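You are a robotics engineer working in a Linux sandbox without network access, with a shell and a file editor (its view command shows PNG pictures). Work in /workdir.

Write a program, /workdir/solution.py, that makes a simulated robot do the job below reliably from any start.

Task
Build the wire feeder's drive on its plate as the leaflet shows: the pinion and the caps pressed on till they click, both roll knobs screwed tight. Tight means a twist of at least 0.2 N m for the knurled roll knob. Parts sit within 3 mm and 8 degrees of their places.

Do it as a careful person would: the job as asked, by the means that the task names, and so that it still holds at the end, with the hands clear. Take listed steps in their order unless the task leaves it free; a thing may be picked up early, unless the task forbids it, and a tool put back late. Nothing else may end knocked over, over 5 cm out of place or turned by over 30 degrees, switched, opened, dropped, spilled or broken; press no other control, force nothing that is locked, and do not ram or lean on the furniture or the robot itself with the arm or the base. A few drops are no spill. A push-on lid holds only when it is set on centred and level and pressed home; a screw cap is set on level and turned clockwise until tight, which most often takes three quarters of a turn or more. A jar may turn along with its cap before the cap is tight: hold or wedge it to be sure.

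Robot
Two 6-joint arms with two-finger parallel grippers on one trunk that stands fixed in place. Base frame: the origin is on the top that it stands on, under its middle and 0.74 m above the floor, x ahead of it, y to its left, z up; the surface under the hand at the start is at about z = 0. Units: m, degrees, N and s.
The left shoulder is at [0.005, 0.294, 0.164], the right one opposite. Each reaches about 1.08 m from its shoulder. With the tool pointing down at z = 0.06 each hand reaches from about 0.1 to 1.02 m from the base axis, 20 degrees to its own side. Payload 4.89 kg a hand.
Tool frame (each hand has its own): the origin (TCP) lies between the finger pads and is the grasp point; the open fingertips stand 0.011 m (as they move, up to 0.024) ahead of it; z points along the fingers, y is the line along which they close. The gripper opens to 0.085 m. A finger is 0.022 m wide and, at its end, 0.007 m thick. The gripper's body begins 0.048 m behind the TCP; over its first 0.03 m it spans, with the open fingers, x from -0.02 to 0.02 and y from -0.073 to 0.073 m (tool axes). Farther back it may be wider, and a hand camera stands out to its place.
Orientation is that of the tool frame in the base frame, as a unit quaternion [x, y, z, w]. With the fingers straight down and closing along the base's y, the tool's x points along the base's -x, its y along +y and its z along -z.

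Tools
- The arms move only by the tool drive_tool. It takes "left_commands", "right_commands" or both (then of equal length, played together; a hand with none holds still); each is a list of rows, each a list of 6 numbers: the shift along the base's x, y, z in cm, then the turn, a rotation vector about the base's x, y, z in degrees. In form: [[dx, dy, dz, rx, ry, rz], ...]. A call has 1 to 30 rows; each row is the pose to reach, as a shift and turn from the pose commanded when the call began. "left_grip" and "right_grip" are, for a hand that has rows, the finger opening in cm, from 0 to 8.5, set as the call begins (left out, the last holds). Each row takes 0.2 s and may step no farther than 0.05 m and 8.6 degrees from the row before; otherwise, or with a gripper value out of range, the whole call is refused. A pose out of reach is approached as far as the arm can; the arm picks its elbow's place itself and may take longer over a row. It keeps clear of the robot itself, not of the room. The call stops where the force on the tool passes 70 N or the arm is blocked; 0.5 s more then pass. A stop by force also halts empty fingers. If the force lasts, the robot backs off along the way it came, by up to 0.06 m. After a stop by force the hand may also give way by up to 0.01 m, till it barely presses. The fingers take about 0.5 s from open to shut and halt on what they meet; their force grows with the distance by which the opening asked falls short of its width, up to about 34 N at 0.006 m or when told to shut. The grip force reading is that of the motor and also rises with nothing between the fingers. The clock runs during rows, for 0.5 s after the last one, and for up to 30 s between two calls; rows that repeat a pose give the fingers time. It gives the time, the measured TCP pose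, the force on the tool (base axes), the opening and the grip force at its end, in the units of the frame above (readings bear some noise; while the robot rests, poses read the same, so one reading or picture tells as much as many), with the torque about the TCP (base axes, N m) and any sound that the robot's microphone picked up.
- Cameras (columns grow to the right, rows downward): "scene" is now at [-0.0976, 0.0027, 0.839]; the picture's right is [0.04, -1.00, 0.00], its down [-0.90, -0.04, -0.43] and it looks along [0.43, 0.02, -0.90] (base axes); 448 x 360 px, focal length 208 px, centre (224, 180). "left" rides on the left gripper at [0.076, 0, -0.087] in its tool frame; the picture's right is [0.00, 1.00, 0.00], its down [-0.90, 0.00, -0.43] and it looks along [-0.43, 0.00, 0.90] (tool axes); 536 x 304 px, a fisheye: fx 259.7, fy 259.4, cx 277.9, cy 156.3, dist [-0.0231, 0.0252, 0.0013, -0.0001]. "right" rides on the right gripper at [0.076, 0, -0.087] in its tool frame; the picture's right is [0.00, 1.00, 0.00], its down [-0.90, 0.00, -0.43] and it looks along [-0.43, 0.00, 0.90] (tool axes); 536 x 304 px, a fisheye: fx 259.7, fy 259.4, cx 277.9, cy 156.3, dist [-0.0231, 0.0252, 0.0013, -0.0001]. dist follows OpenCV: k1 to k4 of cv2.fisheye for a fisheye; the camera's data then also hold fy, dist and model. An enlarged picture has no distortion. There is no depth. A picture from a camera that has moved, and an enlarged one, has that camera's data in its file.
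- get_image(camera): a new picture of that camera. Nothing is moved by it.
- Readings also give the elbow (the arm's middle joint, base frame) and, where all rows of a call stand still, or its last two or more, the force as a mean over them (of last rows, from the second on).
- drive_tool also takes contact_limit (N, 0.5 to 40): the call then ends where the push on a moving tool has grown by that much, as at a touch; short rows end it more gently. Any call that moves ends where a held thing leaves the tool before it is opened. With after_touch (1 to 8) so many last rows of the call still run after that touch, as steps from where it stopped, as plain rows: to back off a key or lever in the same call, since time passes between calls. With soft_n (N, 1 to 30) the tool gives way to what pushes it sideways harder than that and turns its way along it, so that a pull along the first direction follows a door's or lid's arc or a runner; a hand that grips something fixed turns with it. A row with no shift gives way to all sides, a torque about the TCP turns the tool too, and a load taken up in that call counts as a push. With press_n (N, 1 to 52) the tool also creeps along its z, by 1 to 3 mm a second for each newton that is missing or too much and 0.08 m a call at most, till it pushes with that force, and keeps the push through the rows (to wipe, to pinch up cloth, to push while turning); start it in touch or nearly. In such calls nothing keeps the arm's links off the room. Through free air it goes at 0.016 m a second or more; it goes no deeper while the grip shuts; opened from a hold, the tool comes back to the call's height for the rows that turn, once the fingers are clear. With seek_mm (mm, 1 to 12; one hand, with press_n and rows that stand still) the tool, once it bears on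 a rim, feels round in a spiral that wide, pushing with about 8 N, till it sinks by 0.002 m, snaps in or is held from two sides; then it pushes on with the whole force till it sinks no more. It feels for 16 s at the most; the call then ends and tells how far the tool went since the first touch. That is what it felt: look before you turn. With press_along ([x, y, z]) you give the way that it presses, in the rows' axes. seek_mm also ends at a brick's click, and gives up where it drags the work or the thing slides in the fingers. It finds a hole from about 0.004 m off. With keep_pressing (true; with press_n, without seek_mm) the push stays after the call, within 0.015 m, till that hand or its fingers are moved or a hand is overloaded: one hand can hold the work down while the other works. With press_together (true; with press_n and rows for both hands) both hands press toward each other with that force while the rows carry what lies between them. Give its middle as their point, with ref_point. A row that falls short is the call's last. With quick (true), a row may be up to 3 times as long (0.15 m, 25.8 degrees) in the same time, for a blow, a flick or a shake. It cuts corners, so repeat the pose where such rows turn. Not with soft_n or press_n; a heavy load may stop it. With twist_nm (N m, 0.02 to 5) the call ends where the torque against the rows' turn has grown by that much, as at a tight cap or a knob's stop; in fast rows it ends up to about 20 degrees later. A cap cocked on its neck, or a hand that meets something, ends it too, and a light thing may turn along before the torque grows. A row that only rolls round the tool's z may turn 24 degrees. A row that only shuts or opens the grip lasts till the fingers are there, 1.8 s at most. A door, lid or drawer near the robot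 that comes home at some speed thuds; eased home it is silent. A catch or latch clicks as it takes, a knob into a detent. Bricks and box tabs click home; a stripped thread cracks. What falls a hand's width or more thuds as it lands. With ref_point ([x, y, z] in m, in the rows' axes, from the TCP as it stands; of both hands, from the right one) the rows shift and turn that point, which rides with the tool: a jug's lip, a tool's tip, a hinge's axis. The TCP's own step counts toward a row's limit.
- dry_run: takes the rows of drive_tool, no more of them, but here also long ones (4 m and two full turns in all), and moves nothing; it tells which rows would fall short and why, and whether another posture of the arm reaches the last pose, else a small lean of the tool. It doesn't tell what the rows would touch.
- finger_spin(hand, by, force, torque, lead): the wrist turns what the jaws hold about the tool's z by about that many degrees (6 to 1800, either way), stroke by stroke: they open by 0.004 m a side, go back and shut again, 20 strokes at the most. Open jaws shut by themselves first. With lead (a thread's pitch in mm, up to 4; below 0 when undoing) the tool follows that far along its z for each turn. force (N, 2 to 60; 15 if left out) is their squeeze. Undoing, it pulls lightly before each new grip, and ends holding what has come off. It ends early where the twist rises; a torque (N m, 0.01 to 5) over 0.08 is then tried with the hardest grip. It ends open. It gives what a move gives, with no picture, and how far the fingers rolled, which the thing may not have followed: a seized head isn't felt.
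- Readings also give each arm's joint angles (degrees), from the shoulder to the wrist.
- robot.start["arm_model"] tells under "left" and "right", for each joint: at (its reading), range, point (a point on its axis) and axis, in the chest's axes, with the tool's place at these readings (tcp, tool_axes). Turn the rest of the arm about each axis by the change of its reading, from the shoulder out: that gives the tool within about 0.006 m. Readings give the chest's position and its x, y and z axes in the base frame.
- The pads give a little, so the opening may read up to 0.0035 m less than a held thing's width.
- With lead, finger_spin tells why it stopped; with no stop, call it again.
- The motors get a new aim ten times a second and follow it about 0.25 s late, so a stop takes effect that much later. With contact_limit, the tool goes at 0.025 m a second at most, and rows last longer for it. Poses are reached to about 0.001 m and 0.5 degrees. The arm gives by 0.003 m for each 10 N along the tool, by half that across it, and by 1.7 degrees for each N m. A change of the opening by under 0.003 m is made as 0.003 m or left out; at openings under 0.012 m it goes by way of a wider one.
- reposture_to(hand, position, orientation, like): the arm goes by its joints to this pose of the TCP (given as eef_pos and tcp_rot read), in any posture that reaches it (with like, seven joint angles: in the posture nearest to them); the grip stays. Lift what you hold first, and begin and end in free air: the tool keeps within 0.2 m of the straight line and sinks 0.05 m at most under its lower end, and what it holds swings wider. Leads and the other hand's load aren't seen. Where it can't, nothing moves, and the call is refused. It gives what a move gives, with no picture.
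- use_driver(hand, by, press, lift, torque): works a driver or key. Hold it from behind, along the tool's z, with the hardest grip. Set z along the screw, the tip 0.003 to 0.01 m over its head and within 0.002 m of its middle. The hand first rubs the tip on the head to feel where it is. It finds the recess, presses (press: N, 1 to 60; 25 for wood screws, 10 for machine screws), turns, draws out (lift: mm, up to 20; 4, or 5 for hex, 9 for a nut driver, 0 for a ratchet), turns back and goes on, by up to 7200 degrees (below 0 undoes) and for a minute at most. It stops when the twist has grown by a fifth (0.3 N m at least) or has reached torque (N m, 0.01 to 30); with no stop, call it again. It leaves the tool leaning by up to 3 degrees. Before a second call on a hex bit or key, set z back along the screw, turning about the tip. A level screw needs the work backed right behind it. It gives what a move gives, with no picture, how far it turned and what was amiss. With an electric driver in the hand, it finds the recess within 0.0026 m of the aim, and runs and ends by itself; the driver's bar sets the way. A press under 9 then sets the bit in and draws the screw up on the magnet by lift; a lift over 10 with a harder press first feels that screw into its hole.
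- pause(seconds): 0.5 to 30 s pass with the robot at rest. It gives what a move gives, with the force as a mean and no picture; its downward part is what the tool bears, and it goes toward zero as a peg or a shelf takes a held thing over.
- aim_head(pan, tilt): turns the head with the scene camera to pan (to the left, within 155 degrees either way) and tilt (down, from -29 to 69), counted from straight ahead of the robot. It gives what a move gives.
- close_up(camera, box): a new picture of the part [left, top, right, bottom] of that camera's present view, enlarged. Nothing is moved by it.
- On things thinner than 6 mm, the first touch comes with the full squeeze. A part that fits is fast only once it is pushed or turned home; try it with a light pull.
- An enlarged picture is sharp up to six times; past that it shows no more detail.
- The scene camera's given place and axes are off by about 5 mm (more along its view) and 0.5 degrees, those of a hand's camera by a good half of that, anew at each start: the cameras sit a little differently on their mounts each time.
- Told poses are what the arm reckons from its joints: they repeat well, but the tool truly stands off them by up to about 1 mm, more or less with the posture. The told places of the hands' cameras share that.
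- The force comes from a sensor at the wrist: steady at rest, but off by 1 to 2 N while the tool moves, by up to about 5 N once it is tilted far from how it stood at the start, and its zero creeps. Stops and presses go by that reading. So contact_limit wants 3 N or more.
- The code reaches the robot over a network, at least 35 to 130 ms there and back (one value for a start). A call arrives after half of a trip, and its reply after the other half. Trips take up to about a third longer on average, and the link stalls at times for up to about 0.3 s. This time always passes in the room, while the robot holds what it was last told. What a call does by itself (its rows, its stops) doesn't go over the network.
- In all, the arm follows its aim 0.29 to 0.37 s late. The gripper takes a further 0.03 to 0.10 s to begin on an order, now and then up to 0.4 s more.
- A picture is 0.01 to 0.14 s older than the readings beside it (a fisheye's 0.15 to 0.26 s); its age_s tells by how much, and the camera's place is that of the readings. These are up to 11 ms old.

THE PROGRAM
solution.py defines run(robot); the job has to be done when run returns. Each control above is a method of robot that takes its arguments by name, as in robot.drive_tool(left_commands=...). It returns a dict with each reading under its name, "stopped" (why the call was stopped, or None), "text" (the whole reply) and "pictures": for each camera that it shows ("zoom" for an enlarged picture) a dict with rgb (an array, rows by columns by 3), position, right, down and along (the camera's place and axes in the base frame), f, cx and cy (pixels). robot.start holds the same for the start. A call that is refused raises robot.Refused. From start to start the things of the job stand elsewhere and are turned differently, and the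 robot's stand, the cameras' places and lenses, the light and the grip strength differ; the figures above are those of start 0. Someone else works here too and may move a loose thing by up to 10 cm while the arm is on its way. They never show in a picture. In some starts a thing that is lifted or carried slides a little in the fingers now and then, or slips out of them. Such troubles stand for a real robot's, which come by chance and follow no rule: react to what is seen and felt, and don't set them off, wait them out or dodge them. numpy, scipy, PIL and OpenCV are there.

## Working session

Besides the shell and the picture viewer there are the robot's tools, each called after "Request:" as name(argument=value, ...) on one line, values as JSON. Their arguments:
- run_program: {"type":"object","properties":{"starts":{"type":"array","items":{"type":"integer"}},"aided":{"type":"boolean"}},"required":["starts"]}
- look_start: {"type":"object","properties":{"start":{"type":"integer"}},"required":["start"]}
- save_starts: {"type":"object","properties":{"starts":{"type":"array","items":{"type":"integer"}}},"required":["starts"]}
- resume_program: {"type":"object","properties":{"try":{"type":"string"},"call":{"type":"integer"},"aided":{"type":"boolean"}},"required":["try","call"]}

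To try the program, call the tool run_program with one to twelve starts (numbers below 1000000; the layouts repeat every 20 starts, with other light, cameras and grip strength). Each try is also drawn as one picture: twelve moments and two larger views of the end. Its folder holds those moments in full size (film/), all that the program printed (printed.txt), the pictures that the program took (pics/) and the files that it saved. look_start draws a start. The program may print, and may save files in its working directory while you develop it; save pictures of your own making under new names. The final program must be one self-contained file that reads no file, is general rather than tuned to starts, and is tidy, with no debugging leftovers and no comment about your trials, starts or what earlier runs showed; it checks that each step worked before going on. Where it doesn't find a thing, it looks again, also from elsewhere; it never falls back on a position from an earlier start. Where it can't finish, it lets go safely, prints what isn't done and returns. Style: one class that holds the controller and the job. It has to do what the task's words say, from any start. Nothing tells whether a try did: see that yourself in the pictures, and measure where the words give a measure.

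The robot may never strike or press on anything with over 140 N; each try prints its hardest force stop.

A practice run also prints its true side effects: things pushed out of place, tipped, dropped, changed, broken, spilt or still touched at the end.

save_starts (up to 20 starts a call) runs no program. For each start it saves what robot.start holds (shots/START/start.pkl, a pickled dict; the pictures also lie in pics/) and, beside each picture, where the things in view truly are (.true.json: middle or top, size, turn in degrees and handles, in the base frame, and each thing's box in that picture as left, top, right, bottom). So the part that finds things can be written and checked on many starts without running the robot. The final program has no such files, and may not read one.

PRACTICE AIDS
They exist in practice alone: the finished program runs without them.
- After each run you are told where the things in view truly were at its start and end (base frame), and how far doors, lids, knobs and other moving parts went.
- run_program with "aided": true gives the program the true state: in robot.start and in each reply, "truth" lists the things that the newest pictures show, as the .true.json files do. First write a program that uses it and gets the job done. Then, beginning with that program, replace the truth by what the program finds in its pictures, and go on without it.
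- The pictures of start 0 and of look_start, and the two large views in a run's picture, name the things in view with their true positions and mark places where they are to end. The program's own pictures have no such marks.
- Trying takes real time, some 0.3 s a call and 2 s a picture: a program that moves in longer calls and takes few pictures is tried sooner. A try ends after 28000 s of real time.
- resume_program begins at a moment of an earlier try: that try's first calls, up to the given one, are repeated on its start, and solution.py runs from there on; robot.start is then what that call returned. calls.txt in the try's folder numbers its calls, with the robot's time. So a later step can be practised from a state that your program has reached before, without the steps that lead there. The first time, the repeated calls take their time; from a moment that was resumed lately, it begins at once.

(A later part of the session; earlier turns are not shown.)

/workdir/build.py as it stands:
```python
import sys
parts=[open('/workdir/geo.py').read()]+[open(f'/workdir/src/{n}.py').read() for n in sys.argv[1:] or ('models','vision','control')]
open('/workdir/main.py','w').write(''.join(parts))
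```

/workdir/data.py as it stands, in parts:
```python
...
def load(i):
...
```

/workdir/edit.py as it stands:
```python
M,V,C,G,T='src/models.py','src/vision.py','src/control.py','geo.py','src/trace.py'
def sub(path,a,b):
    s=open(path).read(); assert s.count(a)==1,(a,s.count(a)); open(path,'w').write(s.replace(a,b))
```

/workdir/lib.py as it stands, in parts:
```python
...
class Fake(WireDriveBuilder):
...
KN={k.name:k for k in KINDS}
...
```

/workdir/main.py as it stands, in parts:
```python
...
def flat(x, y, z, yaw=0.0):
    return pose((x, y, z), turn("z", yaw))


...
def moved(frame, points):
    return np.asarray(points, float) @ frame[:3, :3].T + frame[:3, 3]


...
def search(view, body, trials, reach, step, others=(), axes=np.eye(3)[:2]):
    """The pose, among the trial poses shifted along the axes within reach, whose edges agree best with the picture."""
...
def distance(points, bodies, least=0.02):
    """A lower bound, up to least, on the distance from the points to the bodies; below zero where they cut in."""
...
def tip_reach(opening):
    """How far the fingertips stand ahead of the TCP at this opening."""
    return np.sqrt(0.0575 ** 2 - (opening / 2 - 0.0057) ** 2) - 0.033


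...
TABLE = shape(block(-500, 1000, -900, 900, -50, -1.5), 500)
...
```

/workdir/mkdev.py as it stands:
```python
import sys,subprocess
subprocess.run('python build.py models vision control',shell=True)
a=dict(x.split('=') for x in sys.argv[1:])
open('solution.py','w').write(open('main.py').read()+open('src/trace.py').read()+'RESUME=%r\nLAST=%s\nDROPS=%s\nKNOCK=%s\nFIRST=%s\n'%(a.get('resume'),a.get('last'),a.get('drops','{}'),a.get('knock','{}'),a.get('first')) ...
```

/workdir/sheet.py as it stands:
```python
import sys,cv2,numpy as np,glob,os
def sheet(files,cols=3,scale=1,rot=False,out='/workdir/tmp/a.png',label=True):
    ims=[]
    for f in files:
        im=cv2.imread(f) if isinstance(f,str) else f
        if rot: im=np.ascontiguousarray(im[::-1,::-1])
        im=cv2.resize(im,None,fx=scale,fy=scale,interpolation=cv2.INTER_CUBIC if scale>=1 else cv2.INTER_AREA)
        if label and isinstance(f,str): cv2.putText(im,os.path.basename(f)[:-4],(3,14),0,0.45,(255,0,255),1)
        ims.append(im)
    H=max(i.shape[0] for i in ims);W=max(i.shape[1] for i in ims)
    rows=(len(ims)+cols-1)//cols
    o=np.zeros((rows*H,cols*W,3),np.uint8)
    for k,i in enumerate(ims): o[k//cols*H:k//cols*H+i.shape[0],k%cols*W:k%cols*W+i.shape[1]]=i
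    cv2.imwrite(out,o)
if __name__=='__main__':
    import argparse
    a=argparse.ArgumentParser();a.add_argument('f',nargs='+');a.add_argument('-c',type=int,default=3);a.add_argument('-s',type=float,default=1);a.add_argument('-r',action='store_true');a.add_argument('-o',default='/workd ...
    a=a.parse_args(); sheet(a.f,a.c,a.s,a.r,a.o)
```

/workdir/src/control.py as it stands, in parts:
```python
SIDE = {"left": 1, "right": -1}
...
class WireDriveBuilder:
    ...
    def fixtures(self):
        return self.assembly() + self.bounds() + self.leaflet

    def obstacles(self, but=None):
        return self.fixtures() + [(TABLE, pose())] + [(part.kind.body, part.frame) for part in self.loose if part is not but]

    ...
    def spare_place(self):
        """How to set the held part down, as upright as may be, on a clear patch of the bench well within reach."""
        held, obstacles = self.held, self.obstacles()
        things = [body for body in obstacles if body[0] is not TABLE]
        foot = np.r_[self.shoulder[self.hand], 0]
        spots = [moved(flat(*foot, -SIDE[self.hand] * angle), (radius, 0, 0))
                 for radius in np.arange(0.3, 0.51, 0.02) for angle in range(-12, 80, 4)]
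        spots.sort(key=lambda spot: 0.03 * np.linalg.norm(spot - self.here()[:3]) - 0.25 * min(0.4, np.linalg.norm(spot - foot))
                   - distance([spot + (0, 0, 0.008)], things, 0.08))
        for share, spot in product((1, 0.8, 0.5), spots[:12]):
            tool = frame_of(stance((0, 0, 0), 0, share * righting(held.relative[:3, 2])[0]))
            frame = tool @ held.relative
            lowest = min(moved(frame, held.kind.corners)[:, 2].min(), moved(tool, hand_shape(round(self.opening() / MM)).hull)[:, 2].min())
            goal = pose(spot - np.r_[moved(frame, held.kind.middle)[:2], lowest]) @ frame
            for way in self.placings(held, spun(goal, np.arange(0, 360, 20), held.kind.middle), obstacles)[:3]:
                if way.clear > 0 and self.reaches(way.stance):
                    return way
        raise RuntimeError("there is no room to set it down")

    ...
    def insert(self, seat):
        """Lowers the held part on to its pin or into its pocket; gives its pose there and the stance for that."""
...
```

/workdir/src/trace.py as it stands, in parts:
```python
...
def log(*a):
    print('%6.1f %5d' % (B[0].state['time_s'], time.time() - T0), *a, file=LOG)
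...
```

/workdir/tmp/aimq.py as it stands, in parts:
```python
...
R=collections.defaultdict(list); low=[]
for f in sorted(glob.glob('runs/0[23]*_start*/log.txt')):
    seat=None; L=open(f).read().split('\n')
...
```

```bash
cd /workdir && for r in runs/038_*; do echo $r; grep -B1 " push " $r/log.txt | grep -v "^--" | paste - - | sed -E "s/.*\[([-0-9.]+), ([-0-9.]+), ([-0-9.]+)\], (\[.*\]), [-0-9.e]+\).*push /\3 \4 /" ; done; python -c "
from main import *
print(66+tip_reach(0)*1000+np.array([25.8,26.7,23.8]))"; sed -n '/SEAT 3/,/SEAT 4/p' runs/038_start1005/log.txt | grep -v "look_at\|observe" | cut -c1-170 | sed -n 5,30p;  sed -n '/SEAT 3/,/SEAT 4/p' runs/038_start1003/log.txt | grep -v "look_at" | cut -c1-150 | head -70
```

```text
runs/038_start1003
116.2 [-2.0, -1.2, 9.0] ('outlet guide', 'right', np.True_)
116.6 [-1.9, -0.2, 8.7] ('outlet guide', 'right', np.True_)
117.3 [-2.0, -1.6, 11.0] ('centre guide', 'right', np.True_)
115.7 [-2.2, 1.4, 9.1] ('inlet guide', 'left', np.True_)
114.5 [-2.5, -1.6, 12.2] ('left spring tensioner', 'right', np.True_)
113.6 [-1.5, 1.6, 10.0] ('right spring tensioner', 'left', np.True_)
116.4 [-2.1, -0.7, 8.0] ('outlet guide', 'right', np.True_)
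117.4 [-2.1, -1.4, 10.7] ('centre guide', 'right', np.True_)
115.9 [-1.0, 1.6, 8.4] ('inlet guide', 'left', np.True_)
113.8 [-2.4, 1.5, 10.8] ('left spring tensioner', 'left', np.True_)
114.4 [-2.5, -0.7, 10.7] ('right spring tensioner', 'right', np.True_)
runs/038_start1005
120.8 [-2.8, -1.6, 10.7] ('outlet guide', 'right', np.False_)
116.3 [-2.3, -2.3, 11.1] ('outlet guide', 'right', np.True_)
116.2 [-2.3, -1.5, 11.0] ('outlet guide', 'right', np.True_)
117.3 [-2.6, -2.2, 10.4] ('centre guide', 'right', np.True_)
115.6 [-3.0, 1.3, 9.8] ('inlet guide', 'left', np.True_)
114.6 [-2.0, -1.6, 9.3] ('left spring tensioner', 'right', np.True_)
113.7 [-2.5, 1.3, 9.0] ('right spring tensioner', 'left', np.True_)
runs/038_start1007
115.7 [-1.7, -2.3, 8.6] ('outlet guide', 'right', np.True_)
116.5 [-1.9, -2.6, 10.9] ('centre guide', 'right', np.True_)
115.8 [-1.9, 1.6, 9.0] ('inlet guide', 'left', np.True_)
113.7 [-2.5, -2.1, 9.6] ('left spring tensioner', 'right', np.True_)
113.9 [-2.0, 2.2, 10.2] ('right spring tensioner', 'left', np.True_)
runs/038_start1009
115.9 [-1.3, -1.5, 9.0] ('outlet guide', 'right', np.True_)
116.9 [-1.8, -3.4, 12.3] ('centre guide', 'right', np.True_)
115.9 [-2.2, 2.2, 8.9] ('inlet guide', 'left', np.True_)
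114.0 [-1.0, -2.2, 10.1] ('left spring tensioner', 'right', np.True_)
113.7 [-2.1, 2.5, 8.9] ('right spring tensioner', 'left', np.True_)
[116.01678076 116.91678076 114.01678076]
 221.3   317   feel_down (-1.6, 0.0259)
 224.1   320   pick 0.016
 233.7   333     locate aim o25 q 0.84 shift [-1.4, -0.0, -3.2] yaw 0.0 tilt 0.4 truth ([0.9, 0.7, 2.6], 0, np.float64(0.3))
 233.7   333   aim ([310.2, -79.2, 106.1, -90.1, -0.2], 8.0)
 238.8   338   feel_down (1.0, 0.016)
 249.8   346   feel_down (6.7, 0.0)
 252.1   348   call ('drive_tool', 10, '', None, None, [309.6, -77.8, 120.8], [-2.8, -1.6, 10.7], 0.0)
 253.4   349   push ('outlet guide', 'right', np.False_)
 256.0   350   let_go 
 258.6   360   recover  cpu 6.6
 279.7   391   examine ('outlet guide', [309.1, -71.9, 84.2], 'tilt', 14.3, 'score', 0.85, 'truth', ([0.9, -1.1, -1.2], 13, np.float64(0.6))) cpu 15.8
 279.7   391   find ('outlet guide', [309.1, -71.9, 84.2], 'tilt', 14.3, 'score', 0.85, 'truth', ([0.9, -1.1, -1.2], 13, np.float64(0.6))) cpu 15.8
 279.7   391   plan_fitting none
 279.7   397   plan_moving ([309.1, -79.8, 100.8, 89.7, 0.0], np.float64(0.6), 0.016, 0.01)
 294.0   402     locate pick o29 q 0.95 shift [0.4, -1.1, 0.1] yaw 0.2 tilt 12.6 truth ([0.7, -0.5, -1.2], 13, np.float64(0.2))
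 299.2   406   feel_down (-1.1, 0.0259)
 303.4   411   pick 0.016
 303.4   412   spare_place ([429.8, -188.6, 31.2, 20.0, -12.6], 0.6)
 310.6   420   feel_down (17.4, 0.016)
 313.4   425   set_aside [430.1, -188.3, 88.6, 20.1, -12.9]
 326.8   453   examine ('outlet guide', [431.8, -185.7, 12.9], 'tilt', 0.0, 'score', 0.91, 'truth', ([0.2, -2.3, 0.1], 0, np.float64(0.6))) cpu 14.8
 326.8   453   find ('outlet guide', [431.8, -185.7, 12.9], 'tilt', 0.0, 'score', 0.91, 'truth', ([0.2, -2.3, 0.1], 0, np.float64(0.6))) cpu 14.8
 326.8   459   plan_fitting ([424.6, -188.1, 36.5, 18.4, 0.0], np.float64(4.0), 0.016)
 340.1   464     locate pick o32 q 0.86 shift [0.6, -1.5, 0.0] yaw -0.3 tilt 0.0 truth ([-0.5, -0.8, 0.1], 0, np.float64(0.9))
 345.3   467   feel_down (-0.7, 0.0259)
 348.1   470   pick 0.016
 327.4   434 SEAT 3 outlet guide
 330.8   440   observe ('o35', 17, 'guesses', [], 'ODD', [('roll knob', [248.2, -282.3, 8.9], 'tilt', 0.0, 'score', 0.78, 'truth', ([96.8, 596.3, 0.1]
 330.8   440   find ('outlet guide', [167.7, -186.0, 12.9], 'tilt', 0.0, 'score', 0.68, 'truth', ([-0.7, -1.0, 0.1], 0, np.float64(-1.0))) cpu 1.8
 330.8   442   plan_fitting ([165.4, -178.7, 36.5, -73.0, 0.0], np.float64(2.9), 0.016)
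 339.9   450     locate pick o36 q 0.89 shift [-0.2, -0.5, 0.0] yaw -0.8 tilt 0.0 truth ([-0.4, -0.5, 0.1], 0, np.float64(-0.2))
 345.4   455   feel_down (-1.7, 0.0259)
 348.4   459   pick 0.0161
 350.4   461   !! call RuntimeError it slipped out of the fingers
 350.4   461   !! travel RuntimeError it slipped out of the fingers
 350.4   461   !! insert RuntimeError it slipped out of the fingers
 353.0   463   let_go 
 359.1   476   observe ('o37', 17, 'guesses', [0.83, 0.82, 0.69, 0.68], 'ODD', [('roll knob', [248.2, -282.2, 8.9], 'tilt', 0.0, 'score', 0.75, 'truth
 359.1   476   recover  cpu 5.9
 368.2   489   observe ('o38', 17, 'guesses', [0.7, 0.69, 0.66, 0.66], 'ODD', [('roll knob', [247.4, -281.1, 8.9], 'tilt', 0.0, 'score', 0.72, 'truth'
 378.9   506   observe ('o39', 17, 'guesses', [0.7, 0.62, 0.54, 0.48]) cpu 5.7
 378.9   507   examine ('outlet guide', [115.3, -95.7, 8.6], 'tilt', 94.2, 'score', 0.78, 'truth', ([-1.3, -1.3, -0.6], 90, np.float64(-0.1))) cpu 12.
 378.9   507   find ('outlet guide', [115.3, -95.7, 8.6], 'tilt', 94.2, 'score', 0.78, 'truth', ([-1.3, -1.3, -0.6], 90, np.float64(-0.1))) cpu 12.1
 378.9   507   plan_fitting none
 378.9   512   plan_moving ([114.0, -94.1, 26.5, 128.1, 0.0], np.float64(-12.0), 0.037, 0.01)
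 389.2   516     locate pick o40 q 0.84 shift [0.1, -0.0, -0.1] yaw 0.1 tilt 94.0 truth ([-1.3, -1.3, -0.6], 90, np.float64(-0.2))
 394.1   520   feel_down (-1.1, 0.0473)
 398.4   525   pick 0.0367
 398.4   526   reaches ('NO', [[159.7, -1.3, 28.2, -80.0, 45.0]])
 398.4   526   reaches ('NO', [[164.5, 18.1, 28.2, -80.0, 45.0]])
 398.4   527   spare_place ([169.3, 15.1, 28.2, 80.0, 45.0], 49.5)
 409.0   538   feel_down (5.7, 0.0367)
 412.0   540   set_aside [168.6, 15.0, 73.8, 80.1, 45.2]
 416.6   551   observe ('o41', 17, 'guesses', [0.61, 0.61, 0.6, 0.58]) cpu 5.2
 424.9   565   observe ('o42', 17, 'guesses', [0.71, 0.69, 0.66, 0.63]) cpu 6.1
 424.9   565   examine ('outlet guide', [172.6, 31.4, 9.0], 'tilt', 93.8, 'score', 0.82, 'truth', ([-0.6, -1.4, -1.0], 90, np.float64(-0.5))) cpu 12.0
 424.9   565   find ('outlet guide', [172.6, 31.4, 9.0], 'tilt', 93.8, 'score', 0.82, 'truth', ([-0.6, -1.4, -1.0], 90, np.float64(-0.5))) cpu 12.0
 424.9   565   plan_fitting none
 424.9   576   plan_moving ([173.0, 33.4, 26.9, 79.5, 0.0], np.float64(-12.3), 0.037, 0.01) cpu 2.9
 438.9   581     locate pick o43 q 0.84 shift [0.5, -0.2, -0.4] yaw 0.5 tilt 92.4 truth ([-1.1, -1.3, -1.0], 90, np.float64(-1.0))
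 443.8   585   feel_down (-1.3, 0.0473)
 448.2   590   pick 0.0367
 448.2   591   reaches ('NO', [[159.7, -1.7, 29.0, -80.0, 45.0]])
 448.2   592   reaches ('NO', [[164.6, 17.7, 29.0, -80.0, 45.0]])
 448.2   592   spare_place ([169.3, 15.6, 29.0, 80.0, 45.0], 47.1)
 458.0   600   feel_down (6.4, 0.0367)
 460.9   602   set_aside [169.5, 15.1, 75.1, 79.8, 44.8]
 465.3   613   observe ('o44', 17, 'guesses', [0.58, 0.55, 0.54, 0.53]) cpu 6.3
 474.7   625   observe ('o45', 17, 'guesses', [0.72, 0.72, 0.58, 0.56]) cpu 5.6
 474.7   625   examine ('outlet guide', [172.2, 26.9, 8.9], 'tilt', 94.1, 'score', 0.83, 'truth', ([-0.2, -0.9, -0.9], 90, np.float64(0.0))) cpu 12.5
 474.7   625   find ('outlet guide', [172.2, 26.9, 8.9], 'tilt', 94.1, 'score', 0.83, 'truth', ([-0.2, -0.9, -0.9], 90, np.float64(0.0))) cpu 12.5
 474.7   625   plan_fitting none
 474.7   636   plan_moving ([172.6, 29.0, 26.8, 78.0, 0.0], np.float64(-12.0), 0.037, 0.01) cpu 2.5
 487.9   642     locate pick o46 q 0.83 shift [0.5, -0.5, -0.2] yaw 1.0 tilt 93.9 truth ([-0.4, -0.6, -0.8], 90, np.float64(-1.0))
 492.7   646   feel_down (-1.2, 0.0473)
 497.1   652   pick 0.0367
 497.1   653   reaches ('NO', [[159.4, -1.9, 28.7, -80.0, 45.0]])
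 497.1   654   reaches ('NO', [[164.2, 17.5, 28.7, -80.0, 45.0]])
 497.1   654   spare_place ([169.8, 15.6, 28.7, 80.0, 45.0], 48.9)
 507.2   666   feel_down (6.5, 0.0367)
 510.2   669   set_aside [168.9, 14.9, 75.0, 80.0, 45.1]
 514.8   678   observe ('o47', 17, 'guesses', [0.59, 0.55, 0.53, 0.52]) cpu 5.5
 523.4   692   observe ('o48', 17, 'guesses', [0.74, 0.73, 0.69, 0.65]) cpu 5.7
 523.4   692   examine ('outlet guide', [173.2, 30.1, 7.1], 'tilt', 93.5, 'score', 0.78, 'truth', ([-1.2, -1.1, 0.9], 90, np.float64(1.5))) cpu 11.9
 523.4   692   find ('outlet guide', [173.2, 30.1, 7.1], 'tilt', 93.5, 'score', 0.78, 'truth', ([-1.2, -1.1, 0.9], 90, np.float64(1.5))) cpu 11.9
 523.4   692   plan_fitting none
 523.4   700   plan_moving ([173.6, 32.2, 25.1, 77.5, 0.0], np.float64(-13.1), 0.037, 0.01) cpu 3.5
 537.5   703     locate pick o49 q 0.92 shift [0.0, 0.5, -0.3] yaw 0.1 tilt 92.3 truth ([-1.2, -1.6, 0.9], 90, np.float64(1.5))
 542.3   706   feel_down (-0.7, 0.0473)
 546.5   709   !! call RuntimeError it slipped out of the fingers
 546.5   709   !! pick RuntimeError it slipped out of the fingers
 549.3   710   let_go 
 552.5   719   observe ('o50', 17, 'guesses', [0.85, 0.71, 0.76, 0.66]) cpu 5.4
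 552.5   719   recover  cpu 5.5
 561.0   729   observe ('o51', 17, 'guesses', [0.72, 0.7, 0.62, 0.62]) cpu 5.5
 571.5   741   observe ('o52', 17, 'guesses', [0.71, 0.7, 0.69, 0.68], 'ODD', [('outlet guide', [160.0, 23.5, 9.9], 'tilt', 98.7, 'score', 0.71, 'trut
```

```bash
cd /workdir && sed -n '/SEAT 3/,/SEAT 4/p' runs/038_start1003/log.txt | grep "plan_moving\|spare_place\|examine" | cut -c1-150 | tail -6; cat > tmp/spare.py <<'EOF'
from lib import *
import re,collections
# where parts have been set down, and the merit of the next grasp from there
rows=[]
for f in sorted(glob.glob('runs/0[23]*_start*/log.txt')):
    last=None
    for l in open(f):
        l=l.replace('np.float64','')
        if m:=re.search(r'spare_place \((\[.*?\])',l): last=eval(m[1])
        elif last and (m:=re.search(r'plan_moving \((\[.*?\]), \((.*?)\)',l)):
            s=eval(m[1])
            if np.hypot(s[0]-last[0],s[1]-last[1])<70: rows.append((round(last[0]),round(last[1]),float(m[2]),f[5:18]))
            last=None
        elif ' SEAT ' in l or 'locate pick' in l: last=None
for r in sorted(rows): print(r,end=' ')
EOF
PYTHONPATH=$PYTHONPATH:. python tmp/spare.py; echo; cat runs/0[23]*/log.txt | grep -o "spare_place (\[[-0-9.]*, [-0-9.]*" | sed 's/.*\[//' | awk -F', ' '{printf "%d,%d\n", int($1/50)*50, int(($2<0?-$2:$2)/50)*50}' | sort -n | uniq -c | tr '\n' ';'
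```

```text
 474.7   625   examine ('outlet guide', [172.2, 26.9, 8.9], 'tilt', 94.1, 'score', 0.83, 'truth', ([-0.2, -0.9, -0.9], 90, np.float64(0.0))) cpu 12.5
 474.7   636   plan_moving ([172.6, 29.0, 26.8, 78.0, 0.0], np.float64(-12.0), 0.037, 0.01) cpu 2.5
 497.1   654   spare_place ([169.8, 15.6, 28.7, 80.0, 45.0], 48.9)
 523.4   692   examine ('outlet guide', [173.2, 30.1, 7.1], 'tilt', 93.5, 'score', 0.78, 'truth', ([-1.2, -1.1, 0.9], 90, np.float64(1.5))) cpu 11.9
 523.4   700   plan_moving ([173.6, 32.2, 25.1, 77.5, 0.0], np.float64(-13.1), 0.037, 0.01) cpu 3.5
 571.5   741   examine ('outlet guide', [163.4, 25.2, 12.9], 'tilt', 0.0, 'score', 0.81, 'truth', ([-0.4, -1.2, 0.1], 0, np.float64(-0.1))) cpu 11.4
(140, -95, -5.3, '021_start14/l') (146, -71, -3.1, '021_start14/l') (149, -114, -4.7, '021_start14/l') (150, -121, -8.4, '021_start14/l') (151, -122, -7.3, '021_start14/l') (154, -124, -4.1, '021_start6/lo') (155, -35, -4.7, '029_start109/') (164, -144, -7.5, '021_start9/lo') (164, -144, -7.1, '021_start9/lo') (165, -145, -6.5, '021_start9/lo') (167, -148, -13.3, '021_start9/lo') (167, -147, -7.8, '021_start9/lo') (167, -146, -8.1, '021_start9/lo') (167, -146, -8.0, '021_start9/lo') (168, -147, -13.2, '021_start9/lo') (169, 15, -12.3, '038_start1003') (169, 16, -12.0, '038_start1003') (170, 16, -13.1, '038_start1003') (171, -126, -7.7, '021_start14/l') (173, -127, -7.1, '021_start14/l') (415, 221, -2.8, '022_start17/l') (426, -275, -17.4, '022_start17/l') (436, -284, -5.8, '022_start17/l') (440, -327, -1.5, '025_start102/') (443, -354, -1.5, '035_start403/') (446, 408, -17.7, '022_start8/lo') (451, -296, -1.6, '022_start17/l') (457, -328, -4.8, '029_start109/') (463, 420, -4.1, '034_start316/') (465, 338, -16.6, '035_start403/') (476, -213, -4.4, '035_start401/')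 (480, 428, -4.5, '022_start8/lo') (489, 366, -4.0, '035_start404/') (496, -303, -1.0, '035_start405/') (509, -335, -8.4, '028_start119/') 
      3 100,0;      2 100,100;      7 100,50;     50 150,0;     22 150,100;      2 250,150;      1 250,200;      3 300,100;      3 300,50;      1 350,100;      2 350,150;      6 350,200;      4 400,150;     56 400,200;     21 400,250;      5 400,300;      3 400,350;      2 400,400;      1 450,150;      4 450,200;      3 450,250;     17 450,300;     15 450,350;      9 450,400;     16 450,450;      9 450,500;      1 500,250;      3 500,300;      6 500,350;      2 500,400;      1 550,250;      1 550,350;
```

```bash
cd /workdir && cat > tmp/spare.py <<'EOF'
from lib import *
import re
runs={}
for r in sorted(glob.glob('runs/0[23]*_start*/seat00.pkl')): runs[int(re.search(r'start(\d+)',r)[1])%20]=r
for n,r in sorted(runs.items()):
    d=pickle.load(open(r,'rb')); out=[]
    for hand in SIDE:
        b=Fake(dict(hand=hand,plate=d['plate'][hand],leaflet=d['leaflet'],fitted=0)); b.shoulder=d['shoulder']
        b.loose=[Record(kind=KN[k],frame=f,score=s) for k,f,s in d['loose']]
        things=[body for body in b.obstacles() if body[0] is not TABLE]; fx=b.fixtures()
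        foot = np.r_[b.shoulder[hand], 0]
        spots = [moved(flat(*foot, -SIDE[hand] * angle), (radius, 0, 0)) for radius in np.arange(0.3, 0.55, 0.02) for angle in range(-16, 50, 4)]
        spots.sort(key=lambda spot: - 0.25 * min(0.4, np.linalg.norm(spot - foot)) - distance([spot + (0, 0, 0.008)], things, 0.08)-0.3*distance([spot + (0, 0, 0.008)], fx, 0.16))
        s=spots[0]; out.append('%s %s clear %d fix %d'%(hand[0],(s[:2]*1000).astype(int),1000*distance([s+(0,0,0.008)],things,0.2),1000*distance([s+(0,0,0.008)],fx,0.3)))
    print(n,*out,'leaflet',(d['leaflet'][:2,3]*1000).astype(int))
print(d['shoulder'])
EOF
PYTHONPATH=$PYTHONPATH:. python tmp/spare.py
```

```text
0 l [451 503] clear 95 fix 177 r [ 444 -530] clear 94 fix 300 leaflet [532  70]
1 l [451 503] clear 89 fix 177 r [ 444 -530] clear 119 fix 300 leaflet [523  32]
2 l [460 420] clear 129 fix 160 r [ 470 -507] clear 79 fix 254 leaflet [513 -41]
3 l [451 503] clear 88 fix 175 r [ 444 -530] clear 110 fix 274 leaflet [491 -42]
4 l [451 503] clear 85 fix 175 r [ 444 -530] clear 145 fix 300 leaflet [491  38]
5 l [451 503] clear 104 fix 176 r [ 444 -530] clear 104 fix 284 leaflet [511 -19]
6 l [451 503] clear 87 fix 176 r [ 444 -530] clear 129 fix 247 leaflet [540 -56]
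7 l [451 503] clear 107 fix 176 r [ 444 -530] clear 113 fix 259 leaflet [521 -43]
8 l [451 503] clear 97 fix 173 r [ 444 -530] clear 119 fix 300 leaflet [514 120]
9 l [451 503] clear 146 fix 177 r [ 444 -530] clear 200 fix 267 leaflet [542 -53]
10 l [451 503] clear 127 fix 177 r [ 444 -530] clear 120 fix 300 leaflet [551 103]
11 l [451 503] clear 92 fix 176 r [ 444 -530] clear 119 fix 300 leaflet [526 -17]
12 l [451 503] clear 134 fix 176 r [ 444 -530] clear 112 fix 211 leaflet [515 -92]
13 l [451 503] clear 110 fix 176 r [ 444 -530] clear 139 fix 300 leaflet [531  79]
14 l [451 503] clear 101 fix 175 r [ 444 -530] clear 111 fix 293 leaflet [547 -18]
15 l [451 503] clear 84 fix 176 r [ 444 -530] clear 180 fix 300 leaflet [535  14]
16 l [451 503] clear 84 fix 175 r [ 444 -530] clear 116 fix 290 leaflet [504 -31]
17 l [451 503] clear 143 fix 176 r [ 444 -530] clear 115 fix 300 leaflet [491   9]
18 l [451 503] clear 87 fix 177 r [ 444 -530] clear 107 fix 300 leaflet [547  20]
19 l [451 503] clear 78 fix 176 r [ 444 -530] clear 105 fix 237 leaflet [528 -59]
{'left': array([0.06, 0.42]), 'right': array([ 0.06, -0.42])}
```

```bash
cd /workdir && cat > tmp/e.py <<'EOF'
import sys; sys.path.insert(0,'/workdir')
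from edit import *
sub(C,'''        """How to set the held part down, as upright as may be, on a clear patch of the bench well within reach."""
        held, obstacles = self.held, self.obstacles()
''','''        """How to set the held part down, as upright as may be, on a clear patch of the bench with room to lean the hand."""
        held, obstacles, fixtures = self.held, self.obstacles(), self.fixtures()
''')
sub(C,"for radius in np.arange(0.3, 0.51, 0.02) for angle in range(-12, 80, 4)]","for radius in np.arange(0.3, 0.55, 0.02) for angle in range(-8, 50, 4)]")
sub(C,"                   - distance([spot + (0, 0, 0.008)], things, 0.08))","                   - distance([spot + (0, 0, 0.008)], things, 0.08) - 0.3 * distance([spot], fixtures, 0.16))")
EOF
python tmp/e.py && python build.py && sed -i 's/range(-16, 50, 4)/range(-8, 50, 4)/' tmp/spare.py && PYTHONPATH=$PYTHONPATH:. python tmp/spare.py | cut -c1-80 | head -20; grep -n "in the fingers\|caught" runs/0[23]*/log.txt | grep "pick Run" | grep -v shifted | awk -F: '{print $1, $2, $3}' | cut -c1-110
```

```text
0 l [456 475] clear 94 fix 200 r [ 555 -489] clear 74 fix 300 leaflet [532  70]
1 l [475 478] clear 94 fix 202 r [ 535 -486] clear 82 fix 300 leaflet [523  32]
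2 l [460 420] clear 129 fix 160 r [ 475 -478] clear 92 fix 225 leaflet [513 -41]
3 l [535 486] clear 72 fix 192 r [ 456 -475] clear 91 fix 220 leaflet [491 -42]
4 l [535 486] clear 84 fix 192 r [ 456 -475] clear 97 fix 300 leaflet [491  38]
5 l [456 475] clear 76 fix 204 r [ 555 -489] clear 73 fix 260 leaflet [511 -19]
6 l [444 309] clear 97 fix 163 r [ 456 -475] clear 116 fix 195 leaflet [540 -56]
7 l [456 475] clear 79 fix 203 r [ 515 -484] clear 75 fix 224 leaflet [521 -43]
8 l [594 495] clear 160 fix 160 r [ 444 -309] clear 93 fix 195 leaflet [514 120]
9 l [456 475] clear 123 fix 204 r [ 456 -475] clear 157 fix 212 leaflet [542 -53
10 l [456 475] clear 100 fix 151 r [ 529 -320] clear 84 fix 212 leaflet [551 103
11 l [456 475] clear 81 fix 203 r [ 456 -475] clear 80 fix 246 leaflet [526 -17]
12 l [456 475] clear 111 fix 204 r [ 495 -481] clear 75 fix 170 leaflet [515 -92
13 l [456 475] clear 82 fix 186 r [ 456 -475] clear 105 fix 300 leaflet [531  79
14 l [495 481] clear 82 fix 197 r [ 456 -475] clear 80 fix 239 leaflet [547 -18]
15 l [495 481] clear 87 fix 198 r [ 456 -475] clear 143 fix 270 leaflet [535  14
16 l [515 484] clear 83 fix 194 r [ 456 -475] clear 109 fix 234 leaflet [504 -31
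17 l [456 475] clear 116 fix 203 r [ 515 -484] clear 83 fix 279 leaflet [491   9
18 l [456 475] clear 85 fix 204 r [ 444 -309] clear 80 fix 125 leaflet [547  20]
19 l [515 484] clear 84 fix 195 r [ 495 -481] clear 95 fix 198 leaflet [528 -59]
runs/021_start1/log.txt 346  970.5   994   !! pick RuntimeError something is in the fingers' way
runs/022_start2/log.txt 68  209.2   209   !! pick RuntimeError it is not in the fingers
runs/022_start2/log.txt 531 1281.9  1474   !! pick RuntimeError it is not in the fingers
runs/022_start2/log.txt 1023 2934.5  3579   !! pick RuntimeError something is in the fingers' way
runs/022_start2/log.txt 1039 2958.0  3606   !! pick RuntimeError something is in the fingers' way
runs/022_start2/log.txt 1059 2989.6  3642   !! pick RuntimeError something is in the fingers' way
runs/022_start2/log.txt 1078 3032.6  3692   !! pick RuntimeError it is caught on something
runs/022_start2/log.txt 1097 3071.3  3737   !! pick RuntimeError something is in the fingers' way
runs/022_start8/log.txt 40  136.7   133   !! pick RuntimeError it is not in the fingers
runs/025_start102/log.txt 405 1429.9  1837   !! pick RuntimeError it is caught on something
runs/025_start102/log.txt 477 1495.4  1938   !! pick RuntimeError something is in the fingers' way
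runs/025_start102/log.txt 647 1654.0  2158   !! pick RuntimeError it is caught on something
runs/025_start102/log.txt 730 1721.4  2253   !! pick RuntimeError something is in the fingers' way
runs/025_start116/log.txt 353 1211.3  1507   !! pick RuntimeError it is caught on something
runs/025_start119/log.txt 22   86.7   108   !! pick RuntimeError it is not in the fingers
runs/028_start108/log.txt 49  152.2   249   !! pick RuntimeError something is in the fingers' way
runs/028_start108/log.txt 64  189.2   306   !! pick RuntimeError something is in the fingers' way
runs/028_start108/log.txt 79  226.0   357   !! pick RuntimeError something is in the fingers' way
runs/030_start202/log.txt 24  113.3   198   !! pick RuntimeError it is not in the fingers
runs/030_start202/log.txt 392 1506.7  2220   !! pick RuntimeError something is in the fingers' way
runs/030_start202/log.txt 415 1554.4  2277   !! pick RuntimeError it is caught on something
runs/030_start202/log.txt 435 1596.8  2323   !! pick RuntimeError it is caught on something
runs/030_start202/log.txt 451 1645.1  2376   !! pick RuntimeError it is caught on something
runs/030_start202/log.txt 467 1687.5  2423   !! pick RuntimeError something is in the fingers' way
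runs/030_start202/log.txt 485 1736.1  2476   !! pick RuntimeError it is caught on something
runs/030_start202/log.txt 504 1782.0  2522   !! pick RuntimeError it is caught on something
runs/030_start202/log.txt 553 1871.8  2641   !! pick RuntimeError it is caught on something
runs/030_start202/log.txt 597 1964.9  2766   !! pick RuntimeError it is caught on something
runs/030_start216/log.txt 339 1381.9  1975   !! pick RuntimeError it is caught on something
runs/030_start216/log.txt 366 1430.0  2032   !! pick RuntimeError it is caught on something
```

```bash
cd /workdir && python mkdev.py && grep -n "sunk <" solution.py && rm -rf runs/00*_start*/pics runs/01*_start*/pics
```

```text
1492:        if sunk < 3.5 * MM:
```

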